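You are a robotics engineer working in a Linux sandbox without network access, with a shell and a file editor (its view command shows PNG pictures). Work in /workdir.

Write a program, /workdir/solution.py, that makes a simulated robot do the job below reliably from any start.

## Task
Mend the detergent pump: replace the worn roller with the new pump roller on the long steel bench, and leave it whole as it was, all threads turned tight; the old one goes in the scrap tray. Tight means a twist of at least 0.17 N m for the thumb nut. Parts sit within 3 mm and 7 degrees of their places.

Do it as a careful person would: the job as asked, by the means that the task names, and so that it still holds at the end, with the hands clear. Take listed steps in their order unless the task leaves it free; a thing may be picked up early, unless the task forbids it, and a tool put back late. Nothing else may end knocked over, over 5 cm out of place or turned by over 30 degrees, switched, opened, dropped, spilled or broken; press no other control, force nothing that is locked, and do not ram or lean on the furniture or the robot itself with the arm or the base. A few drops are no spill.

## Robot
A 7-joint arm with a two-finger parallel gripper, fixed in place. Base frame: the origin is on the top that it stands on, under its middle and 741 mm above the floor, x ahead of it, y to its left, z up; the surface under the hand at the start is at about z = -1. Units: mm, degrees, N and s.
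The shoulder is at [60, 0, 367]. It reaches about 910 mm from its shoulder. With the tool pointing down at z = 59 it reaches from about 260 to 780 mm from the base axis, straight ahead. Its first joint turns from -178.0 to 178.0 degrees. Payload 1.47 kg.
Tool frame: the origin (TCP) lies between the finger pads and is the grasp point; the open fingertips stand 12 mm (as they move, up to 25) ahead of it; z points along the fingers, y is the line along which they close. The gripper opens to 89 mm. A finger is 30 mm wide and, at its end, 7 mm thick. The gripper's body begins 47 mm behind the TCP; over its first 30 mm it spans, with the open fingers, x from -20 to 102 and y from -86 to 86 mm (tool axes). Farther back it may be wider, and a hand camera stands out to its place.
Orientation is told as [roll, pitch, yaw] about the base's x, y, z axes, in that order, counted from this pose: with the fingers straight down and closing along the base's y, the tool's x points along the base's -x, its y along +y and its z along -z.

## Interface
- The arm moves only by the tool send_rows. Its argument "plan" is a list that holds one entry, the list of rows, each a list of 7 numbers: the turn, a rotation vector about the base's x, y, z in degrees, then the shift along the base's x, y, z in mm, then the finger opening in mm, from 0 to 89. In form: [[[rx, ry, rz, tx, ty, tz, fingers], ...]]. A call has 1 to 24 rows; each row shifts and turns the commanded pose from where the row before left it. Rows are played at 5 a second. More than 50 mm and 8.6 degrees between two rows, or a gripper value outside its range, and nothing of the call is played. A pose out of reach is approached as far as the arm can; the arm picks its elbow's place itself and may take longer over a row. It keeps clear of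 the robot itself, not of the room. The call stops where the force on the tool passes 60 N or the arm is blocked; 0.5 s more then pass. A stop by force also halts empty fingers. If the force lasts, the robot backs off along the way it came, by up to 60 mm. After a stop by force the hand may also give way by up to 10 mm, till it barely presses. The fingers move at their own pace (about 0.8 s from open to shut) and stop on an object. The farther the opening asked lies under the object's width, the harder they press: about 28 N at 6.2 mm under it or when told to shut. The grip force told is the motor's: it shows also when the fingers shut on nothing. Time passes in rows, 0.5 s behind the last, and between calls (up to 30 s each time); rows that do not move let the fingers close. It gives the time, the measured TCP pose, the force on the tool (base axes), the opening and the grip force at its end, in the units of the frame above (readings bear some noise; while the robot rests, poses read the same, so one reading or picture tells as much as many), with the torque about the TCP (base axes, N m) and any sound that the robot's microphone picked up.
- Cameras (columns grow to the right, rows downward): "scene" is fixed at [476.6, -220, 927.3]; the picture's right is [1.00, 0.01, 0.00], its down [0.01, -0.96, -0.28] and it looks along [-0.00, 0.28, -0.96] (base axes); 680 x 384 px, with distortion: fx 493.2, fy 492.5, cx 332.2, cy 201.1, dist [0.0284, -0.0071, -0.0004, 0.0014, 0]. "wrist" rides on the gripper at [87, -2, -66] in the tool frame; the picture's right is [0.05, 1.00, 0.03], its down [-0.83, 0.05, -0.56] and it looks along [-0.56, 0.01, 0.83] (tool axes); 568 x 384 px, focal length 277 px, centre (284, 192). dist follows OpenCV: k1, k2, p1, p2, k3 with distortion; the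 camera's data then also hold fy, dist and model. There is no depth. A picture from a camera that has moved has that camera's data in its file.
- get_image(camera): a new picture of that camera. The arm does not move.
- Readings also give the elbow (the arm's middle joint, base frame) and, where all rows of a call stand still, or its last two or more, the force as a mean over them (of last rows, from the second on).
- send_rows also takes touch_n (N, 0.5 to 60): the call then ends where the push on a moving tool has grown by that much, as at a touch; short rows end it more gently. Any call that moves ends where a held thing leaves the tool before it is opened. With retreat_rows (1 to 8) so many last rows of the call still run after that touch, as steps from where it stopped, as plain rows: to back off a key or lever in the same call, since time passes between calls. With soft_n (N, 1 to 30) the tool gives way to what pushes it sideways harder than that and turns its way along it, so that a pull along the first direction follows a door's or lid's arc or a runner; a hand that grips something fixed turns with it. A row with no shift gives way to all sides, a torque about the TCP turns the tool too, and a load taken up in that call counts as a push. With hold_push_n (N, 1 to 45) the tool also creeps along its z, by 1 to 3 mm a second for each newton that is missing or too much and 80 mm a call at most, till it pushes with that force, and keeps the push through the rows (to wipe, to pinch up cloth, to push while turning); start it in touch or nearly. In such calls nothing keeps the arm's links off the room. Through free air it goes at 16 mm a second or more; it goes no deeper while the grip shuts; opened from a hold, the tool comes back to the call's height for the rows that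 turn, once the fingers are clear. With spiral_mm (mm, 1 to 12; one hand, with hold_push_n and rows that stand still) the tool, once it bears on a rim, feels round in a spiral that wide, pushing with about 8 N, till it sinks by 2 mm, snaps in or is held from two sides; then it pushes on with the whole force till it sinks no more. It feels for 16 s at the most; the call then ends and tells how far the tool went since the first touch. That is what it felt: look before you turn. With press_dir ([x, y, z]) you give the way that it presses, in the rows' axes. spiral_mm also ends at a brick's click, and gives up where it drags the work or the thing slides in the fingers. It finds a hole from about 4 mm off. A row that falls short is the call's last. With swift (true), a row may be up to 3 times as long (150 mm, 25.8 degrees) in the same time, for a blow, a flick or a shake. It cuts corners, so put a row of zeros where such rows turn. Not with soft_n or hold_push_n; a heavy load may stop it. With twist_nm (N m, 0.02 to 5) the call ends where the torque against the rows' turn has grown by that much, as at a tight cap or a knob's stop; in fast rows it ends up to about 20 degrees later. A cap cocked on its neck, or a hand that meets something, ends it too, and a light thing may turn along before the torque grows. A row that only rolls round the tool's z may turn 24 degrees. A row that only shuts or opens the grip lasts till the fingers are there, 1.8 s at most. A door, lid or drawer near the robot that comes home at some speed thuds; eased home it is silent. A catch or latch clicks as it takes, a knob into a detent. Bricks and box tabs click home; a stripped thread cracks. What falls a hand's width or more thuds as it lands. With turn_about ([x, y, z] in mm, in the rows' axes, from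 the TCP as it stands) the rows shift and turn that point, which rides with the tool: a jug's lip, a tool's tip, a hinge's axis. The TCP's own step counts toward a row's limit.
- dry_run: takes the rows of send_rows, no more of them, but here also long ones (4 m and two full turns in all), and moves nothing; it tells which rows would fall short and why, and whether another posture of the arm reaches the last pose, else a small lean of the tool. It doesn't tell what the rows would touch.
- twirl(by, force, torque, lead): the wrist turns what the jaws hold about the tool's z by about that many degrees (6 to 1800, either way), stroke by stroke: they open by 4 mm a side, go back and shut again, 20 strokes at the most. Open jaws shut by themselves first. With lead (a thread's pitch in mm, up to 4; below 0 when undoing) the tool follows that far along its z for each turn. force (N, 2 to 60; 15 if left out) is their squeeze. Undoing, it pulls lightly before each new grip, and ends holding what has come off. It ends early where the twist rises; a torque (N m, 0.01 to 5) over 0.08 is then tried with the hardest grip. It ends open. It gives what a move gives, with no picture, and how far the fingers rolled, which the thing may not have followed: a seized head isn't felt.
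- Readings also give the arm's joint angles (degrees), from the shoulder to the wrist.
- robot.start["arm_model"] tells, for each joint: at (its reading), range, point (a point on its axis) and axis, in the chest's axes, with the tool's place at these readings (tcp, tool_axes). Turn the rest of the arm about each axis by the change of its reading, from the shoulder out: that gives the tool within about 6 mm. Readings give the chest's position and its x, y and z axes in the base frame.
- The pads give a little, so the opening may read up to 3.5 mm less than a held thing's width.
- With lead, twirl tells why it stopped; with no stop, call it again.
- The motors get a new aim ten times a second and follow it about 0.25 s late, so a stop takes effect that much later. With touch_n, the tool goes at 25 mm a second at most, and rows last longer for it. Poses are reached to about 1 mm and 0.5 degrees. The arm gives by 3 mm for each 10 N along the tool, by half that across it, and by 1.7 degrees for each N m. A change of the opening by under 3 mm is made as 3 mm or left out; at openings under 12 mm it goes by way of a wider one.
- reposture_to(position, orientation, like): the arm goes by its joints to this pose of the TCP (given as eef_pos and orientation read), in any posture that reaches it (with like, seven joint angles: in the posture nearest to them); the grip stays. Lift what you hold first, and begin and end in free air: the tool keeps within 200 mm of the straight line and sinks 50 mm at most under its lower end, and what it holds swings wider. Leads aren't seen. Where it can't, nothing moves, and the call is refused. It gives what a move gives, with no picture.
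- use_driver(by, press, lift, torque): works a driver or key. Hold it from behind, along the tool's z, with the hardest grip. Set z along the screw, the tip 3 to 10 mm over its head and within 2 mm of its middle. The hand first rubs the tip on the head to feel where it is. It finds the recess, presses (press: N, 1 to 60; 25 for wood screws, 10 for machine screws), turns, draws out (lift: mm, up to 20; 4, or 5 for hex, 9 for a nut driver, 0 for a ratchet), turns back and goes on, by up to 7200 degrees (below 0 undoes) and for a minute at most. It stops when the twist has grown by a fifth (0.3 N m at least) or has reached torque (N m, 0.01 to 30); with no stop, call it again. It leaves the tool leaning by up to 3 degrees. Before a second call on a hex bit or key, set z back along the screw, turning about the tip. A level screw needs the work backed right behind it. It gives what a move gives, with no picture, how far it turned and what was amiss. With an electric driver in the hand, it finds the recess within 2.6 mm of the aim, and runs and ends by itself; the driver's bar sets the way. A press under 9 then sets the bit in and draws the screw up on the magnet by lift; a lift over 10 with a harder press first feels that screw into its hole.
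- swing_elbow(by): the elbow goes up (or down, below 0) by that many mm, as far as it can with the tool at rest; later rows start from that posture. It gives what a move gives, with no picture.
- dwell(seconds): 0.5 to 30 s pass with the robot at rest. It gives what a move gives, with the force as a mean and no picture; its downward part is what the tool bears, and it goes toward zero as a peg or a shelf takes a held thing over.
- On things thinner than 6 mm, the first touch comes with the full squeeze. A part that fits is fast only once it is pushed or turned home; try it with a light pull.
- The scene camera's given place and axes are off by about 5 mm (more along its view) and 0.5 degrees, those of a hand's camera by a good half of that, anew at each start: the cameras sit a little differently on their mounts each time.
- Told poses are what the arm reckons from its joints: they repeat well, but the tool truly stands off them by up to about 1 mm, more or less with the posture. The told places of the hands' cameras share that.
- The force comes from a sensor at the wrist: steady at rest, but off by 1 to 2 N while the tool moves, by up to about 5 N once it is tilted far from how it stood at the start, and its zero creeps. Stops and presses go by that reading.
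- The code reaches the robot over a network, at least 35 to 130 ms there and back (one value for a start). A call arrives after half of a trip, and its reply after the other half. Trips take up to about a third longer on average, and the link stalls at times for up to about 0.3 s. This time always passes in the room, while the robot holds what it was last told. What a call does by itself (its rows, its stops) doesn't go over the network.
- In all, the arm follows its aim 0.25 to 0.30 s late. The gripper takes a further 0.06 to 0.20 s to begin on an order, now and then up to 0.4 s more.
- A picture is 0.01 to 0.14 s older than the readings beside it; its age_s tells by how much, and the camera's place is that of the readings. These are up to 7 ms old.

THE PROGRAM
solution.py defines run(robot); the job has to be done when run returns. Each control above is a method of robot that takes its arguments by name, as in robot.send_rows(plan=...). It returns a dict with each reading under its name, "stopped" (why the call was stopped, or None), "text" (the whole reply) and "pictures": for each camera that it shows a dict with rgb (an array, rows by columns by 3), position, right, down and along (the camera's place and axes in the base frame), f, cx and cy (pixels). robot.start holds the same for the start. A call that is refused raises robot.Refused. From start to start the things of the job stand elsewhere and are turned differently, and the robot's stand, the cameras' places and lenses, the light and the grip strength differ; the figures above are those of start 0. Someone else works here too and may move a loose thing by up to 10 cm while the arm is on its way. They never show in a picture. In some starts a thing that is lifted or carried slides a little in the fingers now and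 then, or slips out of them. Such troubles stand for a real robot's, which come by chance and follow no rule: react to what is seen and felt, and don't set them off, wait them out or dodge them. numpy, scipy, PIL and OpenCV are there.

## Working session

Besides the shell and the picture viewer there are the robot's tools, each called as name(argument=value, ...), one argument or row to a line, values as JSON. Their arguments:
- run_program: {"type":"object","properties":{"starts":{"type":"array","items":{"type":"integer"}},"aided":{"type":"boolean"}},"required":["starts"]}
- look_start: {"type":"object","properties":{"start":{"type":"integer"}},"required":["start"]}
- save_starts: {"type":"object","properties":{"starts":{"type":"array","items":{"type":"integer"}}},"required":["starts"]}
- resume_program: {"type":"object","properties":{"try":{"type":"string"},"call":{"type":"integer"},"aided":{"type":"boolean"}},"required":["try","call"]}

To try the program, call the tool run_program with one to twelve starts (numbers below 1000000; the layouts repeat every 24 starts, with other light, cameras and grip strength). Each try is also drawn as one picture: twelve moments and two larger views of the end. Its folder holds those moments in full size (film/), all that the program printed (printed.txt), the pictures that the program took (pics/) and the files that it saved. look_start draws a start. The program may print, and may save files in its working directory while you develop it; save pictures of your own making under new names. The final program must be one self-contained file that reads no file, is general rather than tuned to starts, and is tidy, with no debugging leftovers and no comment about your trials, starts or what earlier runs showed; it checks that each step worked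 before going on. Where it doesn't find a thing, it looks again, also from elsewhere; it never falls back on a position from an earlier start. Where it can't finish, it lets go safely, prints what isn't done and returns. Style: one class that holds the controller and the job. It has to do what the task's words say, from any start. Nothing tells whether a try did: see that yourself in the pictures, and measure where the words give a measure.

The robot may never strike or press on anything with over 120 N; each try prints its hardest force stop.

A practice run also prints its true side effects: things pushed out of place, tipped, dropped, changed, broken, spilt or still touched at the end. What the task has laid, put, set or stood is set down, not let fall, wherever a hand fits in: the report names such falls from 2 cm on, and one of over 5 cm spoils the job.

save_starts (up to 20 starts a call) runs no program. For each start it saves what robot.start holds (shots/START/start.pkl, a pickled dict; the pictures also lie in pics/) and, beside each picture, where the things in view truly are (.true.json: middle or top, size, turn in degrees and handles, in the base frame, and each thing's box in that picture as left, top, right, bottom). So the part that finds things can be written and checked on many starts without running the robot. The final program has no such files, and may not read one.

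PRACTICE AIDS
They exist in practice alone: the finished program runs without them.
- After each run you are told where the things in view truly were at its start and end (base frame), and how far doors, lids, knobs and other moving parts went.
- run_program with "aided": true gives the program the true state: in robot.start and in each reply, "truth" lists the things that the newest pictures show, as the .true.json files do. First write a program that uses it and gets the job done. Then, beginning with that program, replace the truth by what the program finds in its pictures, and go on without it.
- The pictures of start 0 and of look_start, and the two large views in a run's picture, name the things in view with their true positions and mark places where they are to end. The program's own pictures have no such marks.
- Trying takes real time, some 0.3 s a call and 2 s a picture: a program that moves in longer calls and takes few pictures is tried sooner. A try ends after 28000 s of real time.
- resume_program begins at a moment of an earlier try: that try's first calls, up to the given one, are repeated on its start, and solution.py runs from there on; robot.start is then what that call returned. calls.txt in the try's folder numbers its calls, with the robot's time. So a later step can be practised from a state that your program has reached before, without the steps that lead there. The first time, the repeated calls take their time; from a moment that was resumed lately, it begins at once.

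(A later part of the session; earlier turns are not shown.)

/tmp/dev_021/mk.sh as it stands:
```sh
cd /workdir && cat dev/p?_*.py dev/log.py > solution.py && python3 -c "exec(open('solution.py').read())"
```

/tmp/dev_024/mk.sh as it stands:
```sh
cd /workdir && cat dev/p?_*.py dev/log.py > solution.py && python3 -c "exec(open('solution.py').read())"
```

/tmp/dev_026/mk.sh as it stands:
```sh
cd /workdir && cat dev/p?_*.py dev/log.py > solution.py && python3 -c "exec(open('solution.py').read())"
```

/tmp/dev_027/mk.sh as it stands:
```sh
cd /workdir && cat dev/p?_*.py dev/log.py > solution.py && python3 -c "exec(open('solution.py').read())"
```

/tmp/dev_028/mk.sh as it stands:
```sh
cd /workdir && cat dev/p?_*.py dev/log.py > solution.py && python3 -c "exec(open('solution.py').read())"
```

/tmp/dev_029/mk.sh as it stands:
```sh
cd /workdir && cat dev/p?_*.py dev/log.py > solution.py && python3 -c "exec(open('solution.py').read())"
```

run_program(
  starts=[71,72,73,74,75,76,77,78,79,80,81,82],
)

```text
start 71: the program ran to its end; ended at 840 s after 521 calls; force stops 0; side effects: none; picture: runs/029_start71/film.png
truly, at the start (base frame, mm): pump roller middle [531.0, 87.0, 51.0], turned -4.0 degrees; pump roller middle [572.0, 84.0, 51.0], turned -4.0 degrees; pump roller middle [582.0, -115.0, 4.0], turned -132.0 degrees; roller retainer middle [553.0, 103.0, 71.0], turned -4.0 degrees; pump cover middle [552.0, 97.0, 70.0], turned -4.0 degrees; thumb nut middle [492.0, 101.0, 97.0], turned -4.0 degrees; thumb nut middle [613.0, 93.0, 98.0], turned 160.0 degrees; worn roller middle [554.0, 120.0, 51.0], turned -4.0 degrees; scrap tray top [708.0, 40.0, -4.0], turned 64.0 degrees; detergent pump middle [552.0, 86.0, 43.0], turned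 -4.0 degrees; leaflet middle [618.0, 292.0, 125.0], turned -14.0 degrees; pivot pin middle [357.0, 232.0, -1.0], turned -104.0 degrees; draw lever middle [293.0, 183.0, 24.0], turned -20.0 degrees; draw lever middle [314.0, 269.0, 24.0], turned -5.0 degrees; draw lever middle [340.0, 337.0, 24.0], turned -38.0 degrees; scrap tray middle [708.0, 40.0, 6.0], turned 64.0 degrees
truly, at the end (base frame, mm): pump roller middle [531.0, 86.0, 51.0], turned -4.0 degrees; pump roller middle [571.0, 84.0, 51.0], turned -4.0 degrees; pump roller middle [553.0, 120.0, 51.0], turned -110.0 degrees; roller retainer middle [552.0, 102.0, 71.0], turned -4.0 degrees; pump cover middle [552.0, 96.0, 70.0], turned -4.0 degrees; thumb nut middle [491.0, 101.0, 97.0], turned -108.0 degrees; thumb nut middle [612.0, 93.0, 97.0], turned -99.0 degrees; worn roller middle [708.0, 40.0, 8.0], turned 33.0 degrees; scrap tray top [708.0, 40.0, -4.0], turned 64.0 degrees; detergent pump middle [551.0, 86.0, 43.0], turned -4.0 degrees; leaflet middle [618.0, 292.0, 125.0], turned -14.0 degrees; scrap tray middle [708.0, 40.0, 6.0], turned 64.0 degrees; pizza box left back ear middle [818.0, 4.0, -6.0], turned to 0.0 degrees (shut 90.0, open 0.0); pizza box left lid wing middle [852.0, 106.0, -6.0], turned to 0.0 degrees (shut 90.0, open 0.0); pizza box left side middle [792.0, -100.0, -6.0], turned to 0.0 degrees (shut 90.0, open 0.0); pivot pin middle [357.0, 232.0, -1.0], turned -104.0 degrees
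truly, parts that move: pizza box left back ear turns from 90 (shut) to 0 (open) degrees: 0 at the start, 0 to 0 on the way, 0 at the end; pizza box left side turns from 90 (shut) to 0 (open) degrees: 0 at the start, 0 to 0 on the way, 0 at the end; pizza box left front ear turns from 90 (shut) to 0 (open) degrees: 0 at the start, 0 to 0 on the way, 0 at the end; pizza box left lid wing turns from 90 (shut) to 0 (open) degrees: 0 at the start, 0 to 0 on the way, 0 at the end; pizza box back wall turns from 90 (shut) to 0 (open) degrees: -0 at the start, -0 to -0 on the way, -0 at the end; pizza box lid turns from 90 (shut) to 0 (open) degrees: 0 at the start, 0 to 0 on the way, 0 at the end; pizza box front wall turns from 90 (shut) to 0 (open) degrees: -0 at the start, -0 to -0 on the way, -0 at the end; pizza box wall top turns from 90 (shut) to 0 (open) degrees: 0 at the start, 0 to 0 on the way, 0 at the end

start 72: the program ran to its end; ended at 787 s after 534 calls; force stops 0; side effects: none; picture: runs/029_start72/film.png
truly, at the start (base frame, mm): pump roller middle [493.0, 58.0, 56.0], turned -22.0 degrees; pump roller middle [487.0, 97.0, 56.0], turned -22.0 degrees; roller retainer middle [481.0, 81.0, 76.0], turned -22.0 degrees; pump cover middle [479.0, 76.0, 75.0], turned -22.0 degrees; thumb nut middle [424.0, 98.0, 102.0], turned 1.0 degrees; thumb nut middle [534.0, 54.0, 102.0], turned 7.0 degrees; worn roller middle [456.0, 73.0, 56.0], turned -22.0 degrees; scrap tray top [629.0, 10.0, 3.0], turned -10.0 degrees; detergent pump middle [475.0, 66.0, 49.0], turned -22.0 degrees; scrap tray middle [629.0, 10.0, 13.0], turned -10.0 degrees; pizza box left front ear middle [691.0, -191.0, 0.0], turned to 0.0 degrees (shut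 90.0, open 0.0); pizza box left side middle [716.0, -85.0, 0.0], turned to 0.0 degrees (shut 90.0, open 0.0)
truly, at the end (base frame, mm): pump roller middle [457.0, 69.0, 56.0], turned 138.0 degrees; pump roller middle [494.0, 54.0, 56.0], turned -23.0 degrees; pump roller middle [488.0, 94.0, 56.0], turned -25.0 degrees; roller retainer middle [482.0, 78.0, 76.0], turned -22.0 degrees; pump cover middle [480.0, 73.0, 75.0], turned -22.0 degrees; thumb nut middle [425.0, 95.0, 101.0], turned -97.0 degrees; thumb nut middle [535.0, 50.0, 101.0], turned -133.0 degrees; worn roller middle [629.0, 9.0, 14.0], turned 0.0 degrees; scrap tray top [629.0, 10.0, 3.0], turned -10.0 degrees; detergent pump middle [476.0, 63.0, 49.0], turned -22.0 degrees; scrap tray middle [629.0, 10.0, 13.0], turned -10.0 degrees; leaflet middle [541.0, 307.0, 131.0], turned -14.0 degrees; pizza box left back ear middle [742.0, 20.0, 0.0], turned to 0.0 degrees (shut 90.0, open 0.0); pizza box left side middle [716.0, -85.0, 0.0], turned to 0.0 degrees (shut 90.0, open 0.0); pizza box left lid wing middle [775.0, 121.0, 0.0], turned to 0.0 degrees (shut 90.0, open 0.0); pizza box left front ear middle [691.0, -191.0, 0.0], turned to 0.0 degrees (shut 90.0, open 0.0)
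truly, parts that move: pizza box left front ear turns from 90 (shut) to 0 (open) degrees: 0 at the start, 0 to 0 on the way, 0 at the end; pizza box left side turns from 90 (shut) to 0 (open) degrees: 0 at the start, 0 to 0 on the way, 0 at the end; pizza box left back ear turns from 90 (shut) to 0 (open) degrees: 0 at the start, 0 to 0 on the way, 0 at the end; pizza box left lid wing turns from 90 (shut) to 0 (open) degrees: 0 at the start, 0 to 0 on the way, 0 at the end; pizza box lid turns from 90 (shut) to 0 (open) degrees: 0 at the start, 0 to 0 on the way, 0 at the end; pizza box back wall turns from 90 (shut) to 0 (open) degrees: -0 at the start, -0 to -0 on the way, -0 at the end; pizza box front wall turns from 90 (shut) to 0 (open) degrees: -0 at the start, -0 to -0 on the way, -0 at the end; pizza box wall top turns from 90 (shut) to 0 (open) degrees: 0 at the start, 0 to 0 on the way, 0 at the end

start 73: the program ran to its end; ended at 842 s after 521 calls; force stops 0; side effects: none; picture: runs/029_start73/film.png
truly, at the start (base frame, mm): pump roller middle [451.0, 343.0, 52.0], turned 28.0 degrees; pump roller middle [485.0, 362.0, 52.0], turned 28.0 degrees; pump roller middle [640.0, 342.0, 7.0], turned 160.0 degrees; roller retainer middle [460.0, 368.0, 71.0], turned 28.0 degrees; pump cover middle [463.0, 362.0, 70.0], turned 28.0 degrees; thumb nut middle [412.0, 335.0, 97.0], turned -47.0 degrees; thumb nut middle [514.0, 390.0, 96.0], turned 28.0 degrees; worn roller middle [452.0, 382.0, 52.0], turned 28.0 degrees; scrap tray top [607.0, 445.0, 0.0], turned 23.0 degrees; carbon cartridge middle [477.0, 110.0, 109.0], turned 97.0 degrees; dish soap bottle middle [287.0, 208.0, 126.0], turned -95.0 degrees; detergent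 pump middle [467.0, 353.0, 45.0], turned 28.0 degrees; pivot pin middle [204.0, 429.0, 2.0], turned -75.0 degrees; draw lever middle [159.0, 397.0, 28.0], turned 13.0 degrees
truly, at the end (base frame, mm): pump roller middle [449.0, 341.0, 52.0], turned 28.0 degrees; pump roller middle [484.0, 360.0, 52.0], turned 28.0 degrees; pump roller middle [451.0, 380.0, 52.0], turned 178.0 degrees; roller retainer middle [459.0, 365.0, 71.0], turned 28.0 degrees; pump cover middle [461.0, 361.0, 70.0], turned 28.0 degrees; thumb nut middle [410.0, 333.0, 96.0], turned 18.0 degrees; thumb nut middle [512.0, 388.0, 96.0], turned -30.0 degrees; worn roller middle [600.0, 445.0, 11.0], turned 19.0 degrees; scrap tray top [607.0, 445.0, 0.0], turned 23.0 degrees; detergent pump middle [466.0, 351.0, 45.0], turned 28.0 degrees; leaflet middle [426.0, 571.0, 129.0], turned 13.0 degrees; scrap tray middle [607.0, 445.0, 10.0], turned 23.0 degrees; carbon cartridge middle [477.0, 110.0, 109.0], turned 97.0 degrees; dish soap bottle middle [287.0, 208.0, 126.0], turned -95.0 degrees; pizza box left back ear middle [735.0, 406.0, -2.0], turned to 0.0 degrees (shut 90.0, open 0.0); pizza box left lid wing middle [719.0, 512.0, -2.0], turned to 0.0 degrees (shut 90.0, open 0.0)
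truly, parts that move: pizza box left back ear turns from 90 (shut) to 0 (open) degrees: 0 at the start, 0 to 0 on the way, 0 at the end; pizza box left side turns from 90 (shut) to 0 (open) degrees: 0 at the start, 0 to 0 on the way, 0 at the end; pizza box left front ear turns from 90 (shut) to 0 (open) degrees: 0 at the start, 0 to 0 on the way, 0 at the end; pizza box left lid wing turns from 90 (shut) to 0 (open) degrees: 0 at the start, 0 to 0 on the way, 0 at the end; pizza box lid turns from 90 (shut) to 0 (open) degrees: 0 at the start, 0 to 0 on the way, 0 at the end; pizza box back wall turns from 90 (shut) to 0 (open) degrees: -0 at the start, -0 to -0 on the way, -0 at the end; pizza box front wall turns from 90 (shut) to 0 (open) degrees: -0 at the start, -0 to -0 on the way, -0 at the end

start 74: the program ran to its end; ended at 743 s after 488 calls; force stops 0; side effects: none; picture: runs/029_start74/film.png
truly, at the start (base frame, mm): pump roller middle [247.0, -476.0, 58.0], turned -73.0 degrees; pump roller middle [259.0, -515.0, 58.0], turned -73.0 degrees; pump roller middle [194.0, -405.0, 10.0], turned 38.0 degrees; roller retainer middle [270.0, -490.0, 78.0], turned -73.0 degrees; pump cover middle [264.0, -492.0, 77.0], turned -73.0 degrees; thumb nut middle [246.0, -433.0, 105.0], turned 148.0 degrees; thumb nut middle [282.0, -551.0, 104.0], turned -73.0 degrees; worn roller middle [287.0, -485.0, 58.0], turned -73.0 degrees; scrap tray top [239.0, -670.0, 2.0], turned -90.0 degrees; draw lever middle [246.0, -217.0, 30.0], turned -90.0 degrees; pivot pin middle [334.0, -261.0, 5.0], turned -175.0 degrees; detergent pump middle [254.0, -495.0, 50.0], turned -73.0 degrees; draw lever middle [376.0, -198.0, 30.0], turned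 -80.0 degrees; drip tray middle [178.0, -63.0, 8.0], turned -85.0 degrees; tumbler middle [36.0, -590.0, 44.0], turned 105.0 degrees; ice cream tap middle [320.0, -51.0, 69.0], turned -85.0 degrees
truly, at the end (base frame, mm): pump roller middle [247.0, -475.0, 58.0], turned -72.0 degrees; pump roller middle [259.0, -515.0, 58.0], turned -73.0 degrees; pump roller middle [287.0, -485.0, 58.0], turned 35.0 degrees; roller retainer middle [270.0, -490.0, 78.0], turned -73.0 degrees; pump cover middle [265.0, -492.0, 77.0], turned -74.0 degrees; thumb nut middle [247.0, -433.0, 104.0], turned -92.0 degrees; thumb nut middle [282.0, -550.0, 104.0], turned -47.0 degrees; worn roller middle [240.0, -671.0, 14.0], turned -76.0 degrees; scrap tray top [239.0, -670.0, 2.0], turned -90.0 degrees; detergent pump middle [254.0, -495.0, 50.0], turned -73.0 degrees; leaflet middle [474.0, -490.0, 131.0], turned -85.0 degrees; scrap tray middle [239.0, -670.0, 12.0], turned -90.0 degrees; tumbler middle [36.0, -590.0, 44.0], turned 105.0 degrees; pizza box left back ear middle [264.0, -771.0, 0.0], turned to 0.0 degrees (shut 90.0, open 0.0); pizza box left lid wing middle [371.0, -771.0, 0.0], turned to 0.0 degrees (shut 90.0, open 0.0); pizza box left side middle [157.0, -779.0, 0.0], turned to 0.0 degrees (shut 90.0, open 0.0)
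truly, parts that move: pizza box left side turns from 90 (shut) to 0 (open) degrees: 0 at the start, 0 to 0 on the way, 0 at the end; pizza box left front ear turns from 90 (shut) to 0 (open) degrees: 0 at the start, 0 to 0 on the way, 0 at the end; pizza box left back ear turns from 90 (shut) to 0 (open) degrees: 0 at the start, 0 to 0 on the way, 0 at the end; pizza box left lid wing turns from 90 (shut) to 0 (open) degrees: 0 at the start, 0 to 0 on the way, 0 at the end; pizza box back wall turns from 90 (shut) to 0 (open) degrees: -0 at the start, -0 to -0 on the way, -0 at the end

start 75: the program ran to its end; ended at 706 s after 482 calls; force stops 0; side effects: none; picture: runs/029_start75/film.png
truly, at the start (base frame, mm): pump roller middle [154.0, 572.0, 57.0], turned 46.0 degrees; pump roller middle [240.0, 428.0, 10.0], turned 179.0 degrees; pump roller middle [143.0, 612.0, 57.0], turned 46.0 degrees; roller retainer middle [156.0, 599.0, 78.0], turned 46.0 degrees; pump cover middle [160.0, 595.0, 77.0], turned 46.0 degrees; thumb nut middle [117.0, 551.0, 105.0], turned -94.0 degrees; thumb nut middle [203.0, 639.0, 105.0], turned 108.0 degrees; worn roller middle [183.0, 602.0, 57.0], turned 46.0 degrees; scrap tray top [246.0, 731.0, 2.0], turned -171.0 degrees
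truly, at the end (base frame, mm): pump roller middle [155.0, 571.0, 57.0], turned 46.0 degrees; pump roller middle [183.0, 601.0, 57.0], turned -131.0 degrees; pump roller middle [143.0, 611.0, 57.0], turned 46.0 degrees; roller retainer middle [157.0, 599.0, 78.0], turned 46.0 degrees; pump cover middle [160.0, 595.0, 77.0], turned 46.0 degrees; thumb nut middle [118.0, 550.0, 104.0], turned 115.0 degrees; thumb nut middle [203.0, 639.0, 104.0], turned 78.0 degrees; worn roller middle [252.0, 736.0, 14.0], turned 26.0 degrees; scrap tray top [247.0, 731.0, 2.0], turned -171.0 degrees; detergent pump middle [168.0, 587.0, 50.0], turned 46.0 degrees; leaflet middle [-3.0, 707.0, 130.0], turned 55.0 degrees; scrap tray middle [247.0, 731.0, 12.0], turned -171.0 degrees; pizza box left back ear middle [338.0, 790.0, -1.0], turned to 0.0 degrees (shut 90.0, open 0.0); pizza box left lid wing middle [255.0, 858.0, -1.0], turned to 0.0 degrees (shut 90.0, open 0.0); pizza box left side middle [426.0, 728.0, -1.0], turned to 0.0 degrees (shut 90.0, open 0.0); pivot pin middle [-41.0, 442.0, 4.0], turned -35.0 degrees
truly, parts that move: pizza box left front ear turns from 90 (shut) to 0 (open) degrees: 0 at the start, 0 to 0 on the way, 0 at the end; pizza box left back ear turns from 90 (shut) to 0 (open) degrees: 0 at the start, 0 to 0 on the way, 0 at the end; pizza box left lid wing turns from 90 (shut) to 0 (open) degrees: 0 at the start, 0 to 0 on the way, 0 at the end; pizza box left side turns from 90 (shut) to 0 (open) degrees: 0 at the start, 0 to 0 on the way, 0 at the end; pizza box back wall turns from 90 (shut) to 0 (open) degrees: -0 at the start, -0 to -0 on the way, -0 at the end; pizza box lid turns from 90 (shut) to 0 (open) degrees: 0 at the start, 0 to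 0 on the way, 0 at the end

start 76: the program ran to its end; ended at 987 s after 606 calls; force stops 0; side effects: none; picture: runs/029_start76/film.png
truly, at the start (base frame, mm): pump roller middle [107.0, 446.0, 49.0], turned 73.0 degrees; pump roller middle [54.0, 285.0, 4.0], turned 69.0 degrees; pump roller middle [80.0, 474.0, 49.0], turned 73.0 degrees; roller retainer middle [96.0, 470.0, 68.0], turned 73.0 degrees; pump cover middle [102.0, 468.0, 67.0], turned 73.0 degrees; thumb nut middle [85.0, 413.0, 92.0], turned 73.0 degrees; thumb nut middle [118.0, 523.0, 94.0], turned -76.0 degrees; worn roller middle [118.0, 483.0, 49.0], turned 73.0 degrees; scrap tray top [147.0, 603.0, -3.0], turned -127.0 degrees; carbon cartridge middle [257.0, 388.0, 106.0], turned -75.0 degrees; detergent pump middle [111.0, 465.0, 41.0], turned 73.0 degrees; pizza box left front ear middle [421.0, 563.0, -6.0], turned to 0.0 degrees (shut 90.0, open 0.0)
truly, at the end (base frame, mm): pump roller middle [107.0, 446.0, 49.0], turned 74.0 degrees; pump roller middle [118.0, 483.0, 49.0], turned 26.0 degrees; pump roller middle [80.0, 474.0, 49.0], turned 74.0 degrees; roller retainer middle [96.0, 469.0, 68.0], turned 74.0 degrees; pump cover middle [101.0, 468.0, 67.0], turned 74.0 degrees; thumb nut middle [85.0, 412.0, 92.0], turned 147.0 degrees; thumb nut middle [117.0, 523.0, 92.0], turned -37.0 degrees; worn roller middle [148.0, 602.0, 8.0], turned 62.0 degrees; scrap tray top [147.0, 603.0, -3.0], turned -127.0 degrees; carbon cartridge middle [257.0, 388.0, 106.0], turned -75.0 degrees; detergent pump middle [111.0, 465.0, 41.0], turned 74.0 degrees; leaflet middle [-98.0, 595.0, 125.0], turned 56.0 degrees; scrap tray middle [147.0, 603.0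, 7.0], turned -127.0 degrees; pizza box left back ear middle [241.0, 684.0, -6.0], turned to 0.0 degrees (shut 90.0, open 0.0); pizza box left lid wing middle [157.0, 750.0, -6.0], turned to 0.0 degrees (shut 90.0, open 0.0); pizza box left side middle [330.0, 624.0, -6.0], turned to 0.0 degrees (shut 90.0, open 0.0)
truly, parts that move: pizza box left front ear turns from 90 (shut) to 0 (open) degrees: 0 at the start, 0 to 0 on the way, 0 at the end; pizza box left side turns from 90 (shut) to 0 (open) degrees: 0 at the start, 0 to 0 on the way, 0 at the end; pizza box left back ear turns from 90 (shut) to 0 (open) degrees: 0 at the start, 0 to 0 on the way, 0 at the end; pizza box left lid wing turns from 90 (shut) to 0 (open) degrees: 0 at the start, 0 to 0 on the way, 0 at the end; pizza box back wall turns from 90 (shut) to 0 (open) degrees: -0 at the start, -0 to -0 on the way, -0 at the end; pizza box lid turns from 90 (shut) to 0 (open) degrees: 0 at the start, 0 to 0 on the way, 0 at the end; pizza box front wall turns from 90 (shut) to 0 (open) degrees: -0 at the start, -0 to -0 on the way, -0 at the end; pizza box inner wall turns from 90 (shut) to 0 (open) degrees: 0 at the start, 0 to 0 on the way, 0 at the end

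start 77: the program ran to its end; ended at 794 s after 520 calls; force stops 0; side effects: none; picture: runs/029_start77/film.png
truly, at the start (base frame, mm): pump roller middle [299.0, -552.0, 51.0], turned -73.0 degrees; pump roller middle [311.0, -591.0, 51.0], turned -73.0 degrees; pump roller middle [236.0, -408.0, 3.0], turned 74.0 degrees; roller retainer middle [322.0, -566.0, 71.0], turned -73.0 degrees; pump cover middle [316.0, -568.0, 70.0], turned -73.0 degrees; thumb nut middle [299.0, -509.0, 99.0], turned -128.0 degrees; thumb nut middle [334.0, -627.0, 98.0], turned -73.0 degrees; worn roller middle [339.0, -561.0, 51.0], turned -73.0 degrees; scrap tray top [261.0, -721.0, -5.0], turned -96.0 degrees; draw lever middle [361.0, -245.0, 23.0], turned -59.0 degrees; draw lever middle [268.0, -272.0, 23.0], turned -78.0 degrees; draw lever middle [428.0, -225.0, 23.0], turned -54.0 degrees; pivot pin middle [327.0, -312.0, -2.0], turned -171.0 degrees; ice cream tap middle [306.0, -110.0, 55.0], turned -78.0 degrees; leaflet middle [513.0, -526.0, 124.0], turned -78.0 degrees; drip tray middle [166.0, -140.0, 1.0], turned -78.0 degrees
truly, at the end (base frame, mm): pump roller middle [299.0, -552.0, 51.0], turned -73.0 degrees; pump roller middle [310.0, -592.0, 51.0], turned -73.0 degrees; pump roller middle [338.0, -562.0, 51.0], turned 32.0 degrees; roller retainer middle [321.0, -567.0, 71.0], turned -73.0 degrees; pump cover middle [316.0, -569.0, 70.0], turned -73.0 degrees; thumb nut middle [298.0, -509.0, 98.0], turned 152.0 degrees; thumb nut middle [334.0, -627.0, 98.0], turned -74.0 degrees; worn roller middle [260.0, -720.0, 7.0], turned -87.0 degrees; scrap tray top [261.0, -721.0, -5.0], turned -96.0 degrees; detergent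 pump middle [305.0, -571.0, 43.0], turned -73.0 degrees; leaflet middle [513.0, -526.0, 124.0], turned -78.0 degrees; scrap tray middle [261.0, -721.0, 5.0], turned -96.0 degrees; dish soap bottle middle [34.0, -595.0, 121.0], turned -59.0 degrees; kitchen roll middle [45.0, -432.0, 106.0], turned -136.0 degrees; pizza box left back ear middle [341.0, -831.0, -7.0], turned to 0.0 degrees (shut 90.0, open 0.0); pizza box left lid wing middle [447.0, -817.0, -7.0], turned to 0.0 degrees (shut 90.0, open 0.0)
truly, parts that move: pizza box left back ear turns from 90 (shut) to 0 (open) degrees: 0 at the start, 0 to 0 on the way, 0 at the end; pizza box left lid wing turns from 90 (shut) to 0 (open) degrees: 0 at the start, 0 to 0 on the way, 0 at the end; pizza box left side turns from 90 (shut) to 0 (open) degrees: 0 at the start, 0 to 0 on the way, 0 at the end; pizza box left front ear turns from 90 (shut) to 0 (open) degrees: 0 at the start, 0 to 0 on the way, 0 at the end

start 78: the program ran to its end; ended at 731 s after 474 calls; force stops 0; side effects: none; picture: runs/029_start78/film.png
truly, at the start (base frame, mm): pump roller middle [291.0, -369.0, 52.0], turned -83.0 degrees; pump roller middle [384.0, -244.0, 5.0], turned 171.0 degrees; pump roller middle [328.0, -385.0, 52.0], turned -83.0 degrees; roller retainer middle [311.0, -387.0, 72.0], turned -83.0 degrees; pump cover middle [305.0, -387.0, 71.0], turned -83.0 degrees; thumb nut middle [297.0, -327.0, 99.0], turned 74.0 degrees; thumb nut middle [312.0, -448.0, 100.0], turned 32.0 degrees; worn roller middle [295.0, -409.0, 52.0], turned -83.0 degrees; scrap tray top [399.0, -537.0, -2.0], turned -79.0 degrees; detergent pump middle [294.0, -389.0, 45.0], turned -83.0 degrees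; leaflet middle [533.0, -351.0, 126.0], turned -79.0 degrees; scrap tray middle [399.0, -537.0, 8.0], turned -79.0 degrees; pivot pin middle [369.0, -138.0, 1.0], turned -169.0 degrees; draw lever middle [327.0, -95.0, 26.0], turned -87.0 degrees; pizza box left back ear middle [355.0, -652.0, -5.0], turned to 0.0 degrees (shut 90.0, open 0.0)
truly, at the end (base frame, mm): pump roller middle [290.0, -369.0, 52.0], turned -84.0 degrees; pump roller middle [294.0, -409.0, 52.0], turned -99.0 degrees; pump roller middle [327.0, -385.0, 52.0], turned -83.0 degrees; roller retainer middle [310.0, -387.0, 72.0], turned -83.0 degrees; pump cover middle [304.0, -387.0, 71.0], turned -83.0 degrees; thumb nut middle [297.0, -327.0, 98.0], turned -81.0 degrees; thumb nut middle [311.0, -448.0, 98.0], turned -8.0 degrees; worn roller middle [398.0, -538.0, 9.0], turned -50.0 degrees; scrap tray top [399.0, -537.0, -2.0], turned -79.0 degrees; detergent pump middle [293.0, -389.0, 45.0], turned -83.0 degrees; leaflet middle [533.0, -351.0, 126.0], turned -79.0 degrees; scrap tray middle [399.0, -537.0, 8.0], turned -79.0 degrees; pizza box left back ear middle [355.0, -652.0, -5.0], turned to 0.0 degrees (shut 90.0, open 0.0); pizza box left side middle [249.0, -672.0, -5.0], turned to 0.0 degrees (shut 90.0, open 0.0); pizza box left lid wing middle [461.0, -641.0, -5.0], turned to 0.0 degrees (shut 90.0, open 0.0); pivot pin middle [369.0, -138.0, 1.0], turned -169.0 degrees
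truly, parts that move: pizza box left back ear turns from 90 (shut) to 0 (open) degrees: 0 at the start, 0 to 0 on the way, 0 at the end; pizza box left side turns from 90 (shut) to 0 (open) degrees: 0 at the start, 0 to 0 on the way, 0 at the end; pizza box left front ear turns from 90 (shut) to 0 (open) degrees: 0 at the start, 0 to 0 on the way, 0 at the end; pizza box left lid wing turns from 90 (shut) to 0 (open) degrees: 0 at the start, 0 to 0 on the way, 0 at the end; pizza box back wall turns from 90 (shut) to 0 (open) degrees: -0 at the start, -0 to -0 on the way, -0 at the end; pizza box lid turns from 90 (shut) to 0 (open) degrees: 0 at the start, 0 to 0 on the way, 0 at the end

start 79: the program ran to its end; ended at 791 s after 502 calls; force stops 0; side effects: none; picture: runs/029_start79/film.png
truly, at the start (base frame, mm): pump roller middle [516.0, -336.0, 49.0], turned -65.0 degrees; pump roller middle [288.0, -305.0, 3.0], turned 138.0 degrees; pump roller middle [556.0, -340.0, 49.0], turned -65.0 degrees; roller retainer middle [540.0, -347.0, 69.0], turned -65.0 degrees; pump cover middle [535.0, -350.0, 68.0], turned -65.0 degrees; thumb nut middle [509.0, -295.0, 96.0], turned 138.0 degrees; thumb nut middle [560.0, -404.0, 96.0], turned -168.0 degrees; worn roller middle [533.0, -373.0, 49.0], turned -65.0 degrees; scrap tray top [624.0, -483.0, -5.0], turned 54.0 degrees; detergent pump middle [525.0, -354.0, 42.0], turned -65.0 degrees; pivot pin middle [470.0, -104.0, -2.0], turned -137.0 degrees; draw lever middle [390.0, -108.0, 23.0], turned -68.0 degrees; scrap tray middle [624.0, -483.0, 5.0], turned 54.0 degrees; draw lever middle [446.0, -53.0, 23.0], turned -69.0 degrees; leaflet middle [712.0, -210.0, 124.0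], turned -49.0 degrees
truly, at the end (base frame, mm): pump roller middle [507.0, -323.0, 49.0], turned -54.0 degrees; pump roller middle [525.0, -359.0, 49.0], turned 133.0 degrees; pump roller middle [547.0, -325.0, 49.0], turned -61.0 degrees; roller retainer middle [531.0, -333.0, 69.0], turned -63.0 degrees; pump cover middle [526.0, -336.0, 68.0], turned -63.0 degrees; thumb nut middle [498.0, -282.0, 95.0], turned -74.0 degrees; thumb nut middle [554.0, -389.0, 95.0], turned -1.0 degrees; worn roller middle [627.0, -487.0, 7.0], turned -42.0 degrees; scrap tray top [624.0, -483.0, -5.0], turned 54.0 degrees; detergent pump middle [516.0, -340.0, 42.0], turned -63.0 degrees; leaflet middle [712.0, -210.0, 124.0], turned -49.0 degrees; scrap tray middle [624.0, -483.0, 5.0], turned 54.0 degrees; pizza box left back ear middle [711.0, -560.0, -8.0], turned to 0.0 degrees (shut 90.0, open 0.0); pizza box left side middle [630.0, -631.0, -8.0], turned to 0.0 degrees (shut 90.0, open 0.0); pizza box left lid wing middle [797.0, -497.0, -8.0], turned to 0.0 degrees (shut 90.0, open 0.0); pivot pin middle [470.0, -104.0, -2.0], turned -137.0 degrees
truly, parts that move: pizza box left back ear turns from 90 (shut) to 0 (open) degrees: 0 at the start, 0 to 0 on the way, 0 at the end; pizza box left side turns from 90 (shut) to 0 (open) degrees: 0 at the start, 0 to 0 on the way, 0 at the end; pizza box left lid wing turns from 90 (shut) to 0 (open) degrees: 0 at the start, 0 to 0 on the way, 0 at the end; pizza box left front ear turns from 90 (shut) to 0 (open) degrees: 0 at the start, 0 to 0 on the way, 0 at the end; pizza box back wall turns from 90 (shut) to 0 (open) degrees: -0 at the start, -0 to -0 on the way, -0 at the end; pizza box front wall turns from 90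 (shut) to 0 (open) degrees: -0 at the start, -0 to -0 on the way, -0 at the end

start 80: the program ran to its end; ended at 782 s after 524 calls; force stops 0; side effects: none; picture: runs/029_start80/film.png
truly, at the start (base frame, mm): pump roller middle [285.0, -291.0, 5.0], turned 54.0 degrees; pump roller middle [480.0, -339.0, 52.0], turned -61.0 degrees; pump roller middle [502.0, -304.0, 52.0], turned -61.0 degrees; roller retainer middle [486.0, -313.0, 73.0], turned -61.0 degrees; pump cover middle [481.0, -316.0, 72.0], turned -61.0 degrees; thumb nut middle [451.0, -262.0, 99.0], turned 178.0 degrees; thumb nut middle [510.0, -369.0, 99.0], turned -61.0 degrees; worn roller middle [461.0, -303.0, 52.0], turned -61.0 degrees; scrap tray top [632.0, -400.0, -3.0], turned 128.0 degrees; detergent pump middle [471.0, -321.0, 45.0], turned -61.0 degrees; draw lever middle [357.0, -60.0, 25.0], turned -70.0 degrees; pivot pin middle [440.0, -57.0, 0.0], turned -144.0 degrees
truly, at the end (base frame, mm): pump roller middle [460.0, -304.0, 52.0], turned 34.0 degrees; pump roller middle [480.0, -340.0, 52.0], turned -61.0 degrees; pump roller middle [501.0, -305.0, 52.0], turned -61.0 degrees; roller retainer middle [486.0, -314.0, 73.0], turned -61.0 degrees; pump cover middle [481.0, -317.0, 72.0], turned -61.0 degrees; thumb nut middle [451.0, -262.0, 99.0], turned -73.0 degrees; thumb nut middle [510.0, -370.0, 99.0], turned -52.0 degrees; worn roller middle [632.0, -402.0, 9.0], turned -36.0 degrees; scrap tray top [632.0, -400.0, -3.0], turned 128.0 degrees; detergent pump middle [471.0, -321.0, 45.0], turned -61.0 degrees; scrap tray middle [632.0, -400.0, 7.0], turned 128.0 degrees; leaflet middle [682.0, -174.0, 126.0], turned -54.0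 degrees; pizza box left back ear middle [648.0, -528.0, -5.0], turned to 0.0 degrees (shut 90.0, open 0.0); pizza box left side middle [562.0, -591.0, -5.0], turned to 0.0 degrees (shut 90.0, open 0.0); pizza box left lid wing middle [739.0, -472.0, -5.0], turned to 0.0 degrees (shut 90.0, open 0.0); pizza box left front ear middle [474.0, -656.0, -5.0], turned to 0.0 degrees (shut 90.0, open 0.0)
truly, parts that move: pizza box left back ear turns from 90 (shut) to 0 (open) degrees: 0 at the start, 0 to 0 on the way, 0 at the end; pizza box left side turns from 90 (shut) to 0 (open) degrees: 0 at the start, 0 to 0 on the way, 0 at the end; pizza box left front ear turns from 90 (shut) to 0 (open) degrees: 0 at the start, 0 to 0 on the way, 0 at the end; pizza box left lid wing turns from 90 (shut) to 0 (open) degrees: 0 at the start, 0 to 0 on the way, 0 at the end; pizza box lid turns from 90 (shut) to 0 (open) degrees: 0 at the start, 0 to 0 on the way, 0 at the end; pizza box back wall turns from 90 (shut) to 0 (open) degrees: -0 at the start, -0 to -0 on the way, -0 at the end

start 81: the program ran to its end; ended at 847 s after 531 calls; force stops 0; side effects: none; picture: runs/029_start81/film.png
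truly, at the start (base frame, mm): pump roller middle [112.0, 618.0, 58.0], turned 56.0 degrees; pump roller middle [61.0, 716.0, 11.0], turned 156.0 degrees; pump roller middle [93.0, 655.0, 58.0], turned 56.0 degrees; roller retainer middle [108.0, 645.0, 79.0], turned 57.0 degrees; pump cover middle [113.0, 642.0, 78.0], turned 57.0 degrees; thumb nut middle [79.0, 590.0, 105.0], turned 57.0 degrees; thumb nut middle [147.0, 693.0, 107.0], turned 169.0 degrees; worn roller middle [135.0, 652.0, 58.0], turned 57.0 degrees; scrap tray top [234.0, 766.0, 3.0], turned 69.0 degrees; pivot pin middle [-90.0, 495.0, 5.0], turned -31.0 degrees; draw lever middle [-40.0, 396.0, 31.0], turned 55.0 degrees; leaflet middle [-69.0, 763.0, 131.0], turned 59.0 degrees; detergent pump middle [122.0, 636.0, 51.0], turned 56.0 degrees; draw lever middle [-139.0, 468.0, 31.0], turned 68.0 degrees; draw lever middle [-213.0, 500.0, 31.0], turned 54.0 degrees; ice cream tap middle [-234.0, 319.0, 68.0], turned 79.0 degrees
truly, at the end (base frame, mm): pump roller middle [114.0, 613.0, 58.0], turned 59.0 degrees; pump roller middle [136.0, 649.0, 58.0], turned 76.0 degrees; pump roller middle [94.0, 649.0, 58.0], turned 55.0 degrees; roller retainer middle [109.0, 640.0, 79.0], turned 59.0 degrees; pump cover middle [115.0, 637.0, 78.0], turned 59.0 degrees; thumb nut middle [83.0, 584.0, 105.0], turned -126.0 degrees; thumb nut middle [146.0, 690.0, 105.0], turned 154.0 degrees; worn roller middle [237.0, 777.0, 15.0], turned 68.0 degrees; scrap tray top [234.0, 767.0, 3.0], turned 69.0 degrees; detergent pump middle [124.0, 631.0, 51.0], turned 59.0 degrees; leaflet middle [-69.0, 763.0, 131.0], turned 59.0 degrees; scrap tray middle [234.0, 767.0, 13.0], turned 69.0 degrees; pizza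 box left back ear middle [265.0, 868.0, 0.0], turned to 0.0 degrees (shut 90.0, open 0.0); pivot pin middle [-90.0, 495.0, 5.0], turned -31.0 degrees; pizza box left side middle [357.0, 812.0, 0.0], turned to 0.0 degrees (shut 90.0, open 0.0); pizza box left lid wing middle [178.0, 931.0, 0.0], turned to 0.0 degrees (shut 90.0, open 0.0)
truly, parts that move: pizza box left back ear turns from 90 (shut) to 0 (open) degrees: 0 at the start, 0 to 0 on the way, 0 at the end; pizza box left side turns from 90 (shut) to 0 (open) degrees: 0 at the start, 0 to 0 on the way, 0 at the end; pizza box left lid wing turns from 90 (shut) to 0 (open) degrees: 0 at the start, 0 to 0 on the way, 0 at the end; pizza box left front ear turns from 90 (shut) to 0 (open) degrees: 0 at the start, 0 to 0 on the way, 0 at the end; pizza box front wall turns from 90 (shut) to 0 (open) degrees: -0 at the start, -0 to -0 on the way, -0 at the end; pizza box wall top turns from 90 (shut) to 0 (open) degrees: 0 at the start, 0 to 0 on the way, 0 at the end; pizza box back wall turns from 90 (shut) to 0 (open) degrees: -0 at the start, -0 to -0 on the way, -0 at the end

start 82: the program ran to its end; ended at 842 s after 527 calls; force stops 0; side effects: none; picture: runs/029_start82/film.png
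truly, at the start (base frame, mm): pump roller middle [212.0, 457.0, 50.0], turned 50.0 degrees; pump roller middle [115.0, 369.0, 2.0], turned -103.0 degrees; pump roller middle [198.0, 496.0, 50.0], turned 50.0 degrees; roller retainer middle [211.0, 485.0, 70.0], turned 50.0 degrees; pump cover middle [216.0, 481.0, 69.0], turned 50.0 degrees; thumb nut middle [177.0, 434.0, 98.0], turned -33.0 degrees; thumb nut middle [256.0, 528.0, 98.0], turned 34.0 degrees; worn roller middle [238.0, 489.0, 50.0], turned 50.0 degrees; scrap tray top [263.0, 624.0, -6.0], turned 71.0 degrees; draw lever middle [-170.0, 419.0, 22.0], turned 25.0 degrees; draw lever middle [-94.0, 367.0, 22.0], turned 66.0 degrees; ice cream tap middle [-213.0, 234.0, 59.0], turned 56.0 degrees; leaflet middle [-377.0, 407.0, 123.0], turned 47.0 degrees; pivot pin middle [-31.0, 375.0, -3.0], turned -40.0 degrees; draw lever middle [-15.0, 291.0, 22.0], turned 77.0 degrees; leaflet middle [30.0, 644.0, 123.0], turned 47.0 degrees
truly, at the end (base frame, mm): pump roller middle [214.0, 454.0, 50.0], turned 48.0 degrees; pump roller middle [241.0, 484.0, 50.0], turned -72.0 degrees; pump roller middle [201.0, 493.0, 50.0], turned 48.0 degrees; roller retainer middle [214.0, 481.0, 70.0], turned 48.0 degrees; pump cover middle [219.0, 477.0, 69.0], turned 48.0 degrees; thumb nut middle [177.0, 431.0, 96.0], turned -40.0 degrees; thumb nut middle [260.0, 523.0, 96.0], turned 34.0 degrees; worn roller middle [263.0, 625.0, 6.0], turned 72.0 degrees; scrap tray top [263.0, 624.0, -6.0], turned 71.0 degrees; detergent pump middle [227.0, 470.0, 42.0], turned 48.0 degrees; carbon cartridge middle [298.0, 283.0, 103.0], turned -17.0 degrees; scrap tray middle [263.0, 624.0, 4.0], turned 71.0 degrees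; leaflet middle [30.0, 644.0, 123.0], turned 47.0 degrees; pizza box left back ear middle [378.0, 680.0, -8.0], turned to 0.0 degrees (shut 90.0, open 0.0); pizza box left side middle [457.0, 607.0, -8.0], turned to 0.0 degrees (shut 90.0, open 0.0); pizza box left lid wing middle [306.0, 759.0, -8.0], turned to 0.0 degrees (shut 90.0, open 0.0)
truly, parts that move: pizza box left back ear turns from 90 (shut) to 0 (open) degrees: 0 at the start, 0 to 0 on the way, 0 at the end; pizza box left side turns from 90 (shut) to 0 (open) degrees: 0 at the start, 0 to 0 on the way, 0 at the end; pizza box left front ear turns from 90 (shut) to 0 (open) degrees: 0 at the start, 0 to 0 on the way, 0 at the end; pizza box left lid wing turns from 90 (shut) to 0 (open) degrees: 0 at the start, 0 to 0 on the way, 0 at the end; pizza box back wall turns from 90 (shut) to 0 (open) degrees: -0 at the start, -0 to -0 on the way, -0 at the end
```

```bash
cd /workdir; wc -c runs/029_*/printed.txt; cat runs/029_*/printed.txt | head; ls runs/029_start79; sed -n 1,3p runs/029_start79/calls.txt
```

```text
0 runs/029_start71/printed.txt
0 runs/029_start72/printed.txt
0 runs/029_start73/printed.txt
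0 runs/029_start74/printed.txt
0 runs/029_start75/printed.txt
0 runs/029_start76/printed.txt
0 runs/029_start77/printed.txt
0 runs/029_start78/printed.txt
0 runs/029_start79/printed.txt
0 runs/029_start80/printed.txt
0 runs/029_start81/printed.txt
0 runs/029_start82/printed.txt
0 total
calls.txt
film
film.png
pics
printed.txt
solution.py
1 0.1 s get_image
2 3.0 s send_rows
3 7.2 s send_rows
```

View /workdir/runs/029_start79/film.png

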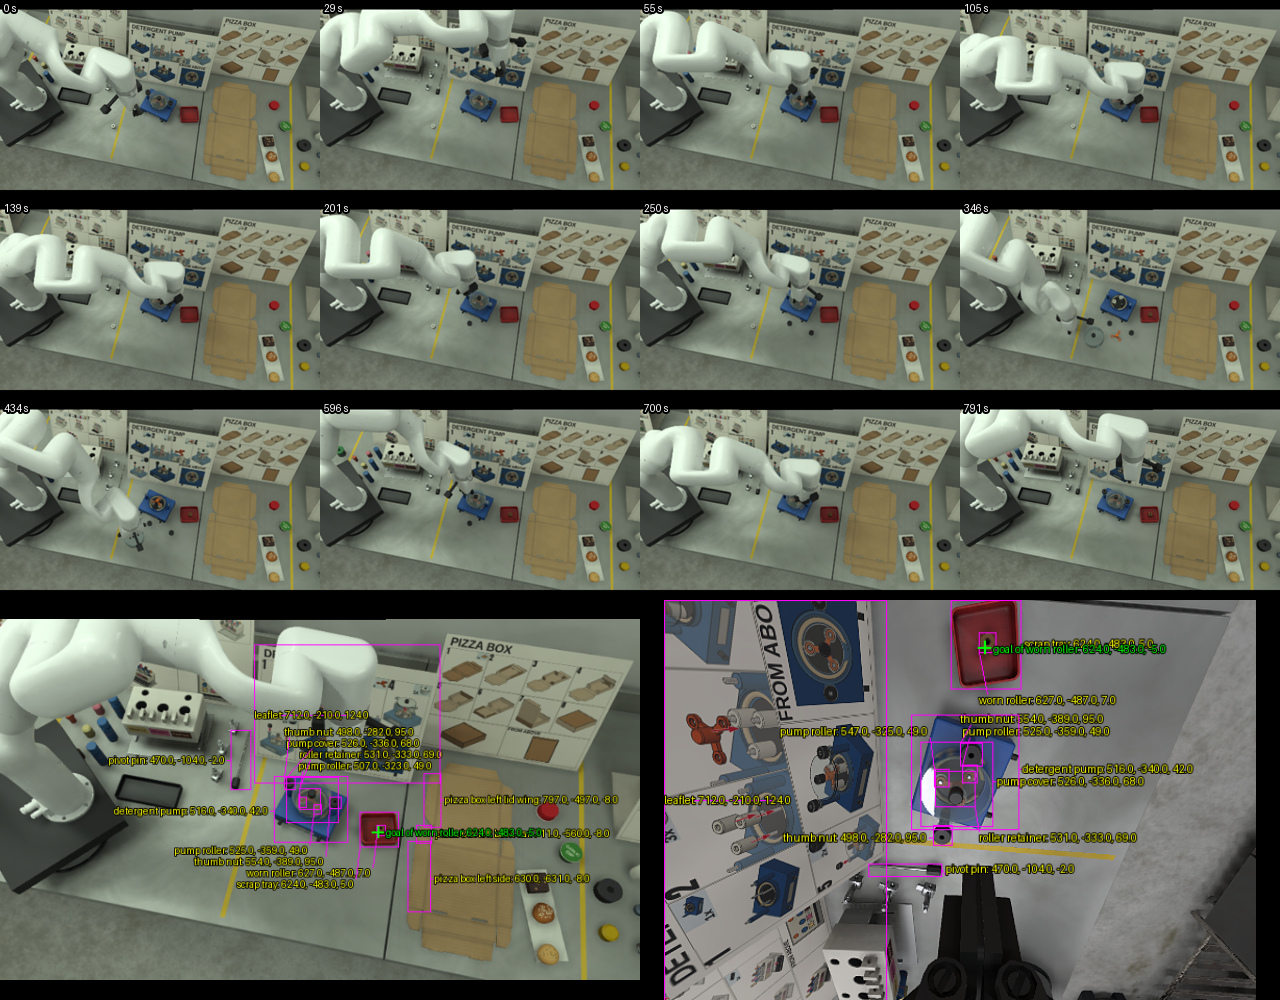

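```bash
cd /workdir && cp solution.py /tmp/solution_029.py && sh dev/mk.sh && python3 -c "import solution"
```

```text
(no output)
```

run_program(
  starts=[79,76],
  aided=true,
)

```text
start 79: the program ran to its end; ended at 728 s after 474 calls; force stops 0; side effects: none; picture: runs/030_start79/film.png
truly, at the start (base frame, mm): pump roller middle [516.0, -336.0, 49.0], turned -65.0 degrees; pump roller middle [288.0, -305.0, 3.0], turned 138.0 degrees; pump roller middle [556.0, -340.0, 49.0], turned -65.0 degrees; roller retainer middle [540.0, -347.0, 69.0], turned -65.0 degrees; pump cover middle [535.0, -350.0, 68.0], turned -65.0 degrees; thumb nut middle [509.0, -295.0, 96.0], turned 138.0 degrees; thumb nut middle [560.0, -404.0, 96.0], turned -168.0 degrees; worn roller middle [533.0, -373.0, 49.0], turned -65.0 degrees; scrap tray top [624.0, -483.0, -5.0], turned 54.0 degrees; detergent pump middle [525.0, -354.0, 42.0], turned -65.0 degrees; pivot pin middle [470.0, -104.0, -2.0], turned -137.0 degrees; draw lever middle [390.0, -108.0, 23.0], turned -68.0 degrees; scrap tray middle [624.0, -483.0, 5.0], turned 54.0 degrees; draw lever middle [446.0, -53.0, 23.0], turned -69.0 degrees; leaflet middle [712.0, -210.0, 124.0], turned -49.0 degrees
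truly, at the end (base frame, mm): pump roller middle [516.0, -336.0, 49.0], turned -67.0 degrees; pump roller middle [533.0, -373.0, 49.0], turned 117.0 degrees; pump roller middle [556.0, -340.0, 49.0], turned -66.0 degrees; roller retainer middle [541.0, -348.0, 69.0], turned -66.0 degrees; pump cover middle [536.0, -349.0, 68.0], turned -67.0 degrees; thumb nut middle [511.0, -295.0, 95.0], turned -82.0 degrees; thumb nut middle [559.0, -405.0, 95.0], turned -13.0 degrees; worn roller middle [628.0, -488.0, 7.0], turned -28.0 degrees; scrap tray top [624.0, -483.0, -5.0], turned 54.0 degrees; detergent pump middle [526.0, -354.0, 42.0], turned -66.0 degrees; scrap tray middle [624.0, -483.0, 5.0], turned 54.0 degrees; leaflet middle [712.0, -210.0, 124.0], turned -49.0 degrees; pizza box left back ear middle [711.0, -560.0, -8.0], turned to 0.0 degrees (shut 90.0, open 0.0); pizza box left side middle [630.0, -631.0, -8.0], turned to 0.0 degrees (shut 90.0, open 0.0); pizza box left lid wing middle [797.0, -497.0, -8.0], turned to 0.0 degrees (shut 90.0, open 0.0); pivot pin middle [470.0, -104.0, -2.0], turned -137.0 degrees
truly, parts that move: pizza box left back ear turns from 90 (shut) to 0 (open) degrees: 0 at the start, 0 to 0 on the way, 0 at the end; pizza box left side turns from 90 (shut) to 0 (open) degrees: 0 at the start, 0 to 0 on the way, 0 at the end; pizza box left lid wing turns from 90 (shut) to 0 (open) degrees: 0 at the start, 0 to 0 on the way, 0 at the end; pizza box left front ear turns from 90 (shut) to 0 (open) degrees: 0 at the start, 0 to 0 on the way, 0 at the end; pizza box front wall turns from 90 (shut) to 0 (open) degrees: -0 at the start, -0 to -0 on the way, -0 at the end; pizza box back wall turns from 90 (shut) to 0 (open) degrees: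 -0 at the start, -0 to -0 on the way, -0 at the end; pizza box wall top turns from 90 (shut) to 0 (open) degrees: 0 at the start, 0 to 0 on the way, 0 at the end; pizza box inner wall turns from 90 (shut) to 0 (open) degrees: 0 at the start, 0 to 0 on the way, 0 at the end

start 76: the program ran to its end; ended at 937 s after 586 calls; force stops 0; side effects: none; picture: runs/030_start76/film.png
truly, at the start (base frame, mm): pump roller middle [107.0, 446.0, 49.0], turned 73.0 degrees; pump roller middle [54.0, 285.0, 4.0], turned 69.0 degrees; pump roller middle [80.0, 474.0, 49.0], turned 73.0 degrees; roller retainer middle [96.0, 470.0, 68.0], turned 73.0 degrees; pump cover middle [102.0, 468.0, 67.0], turned 73.0 degrees; thumb nut middle [85.0, 413.0, 92.0], turned 73.0 degrees; thumb nut middle [118.0, 523.0, 94.0], turned -76.0 degrees; worn roller middle [118.0, 483.0, 49.0], turned 73.0 degrees; scrap tray top [147.0, 603.0, -3.0], turned -127.0 degrees; carbon cartridge middle [257.0, 388.0, 106.0], turned -75.0 degrees; detergent pump middle [111.0, 465.0, 41.0], turned 73.0 degrees; pizza box left front ear middle [421.0, 563.0, -6.0], turned to 0.0 degrees (shut 90.0, open 0.0)
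truly, at the end (base frame, mm): pump roller middle [108.0, 447.0, 49.0], turned 72.0 degrees; pump roller middle [120.0, 484.0, 49.0], turned 8.0 degrees; pump roller middle [82.0, 476.0, 49.0], turned 73.0 degrees; roller retainer middle [98.0, 471.0, 68.0], turned 72.0 degrees; pump cover middle [103.0, 469.0, 67.0], turned 72.0 degrees; thumb nut middle [86.0, 414.0, 92.0], turned 172.0 degrees; thumb nut middle [121.0, 523.0, 92.0], turned -37.0 degrees; worn roller middle [148.0, 603.0, 8.0], turned 89.0 degrees; scrap tray top [147.0, 603.0, -3.0], turned -127.0 degrees; carbon cartridge middle [257.0, 388.0, 106.0], turned -75.0 degrees; detergent pump middle [113.0, 466.0, 41.0], turned 72.0 degrees; leaflet middle [-98.0, 595.0, 125.0], turned 56.0 degrees; scrap tray middle [147.0, 603.0, 7.0], turned -127.0 degrees; pizza box left back ear middle [241.0, 684.0, -6.0], turned to 0.0 degrees (shut 90.0, open 0.0); pizza box left lid wing middle [157.0, 750.0, -6.0], turned to 0.0 degrees (shut 90.0, open 0.0); pizza box left side middle [330.0, 624.0, -6.0], turned to 0.0 degrees (shut 90.0, open 0.0)
truly, parts that move: pizza box left front ear turns from 90 (shut) to 0 (open) degrees: 0 at the start, 0 to 0 on the way, 0 at the end; pizza box left side turns from 90 (shut) to 0 (open) degrees: 0 at the start, 0 to 0 on the way, 0 at the end; pizza box left back ear turns from 90 (shut) to 0 (open) degrees: 0 at the start, 0 to 0 on the way, 0 at the end; pizza box left lid wing turns from 90 (shut) to 0 (open) degrees: 0 at the start, 0 to 0 on the way, 0 at the end; pizza box back wall turns from 90 (shut) to 0 (open) degrees: -0 at the start, -0 to -0 on the way, -0 at the end; pizza box front wall turns from 90 (shut) to 0 (open) degrees: -0 at the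 start, -0 to -0 on the way, -0 at the end; pizza box lid turns from 90 (shut) to 0 (open) degrees: 0 at the start, 0 to 0 on the way, 0 at the end; pizza box inner wall turns from 90 (shut) to 0 (open) degrees: 0 at the start, 0 to 0 on the way, 0 at the end
```

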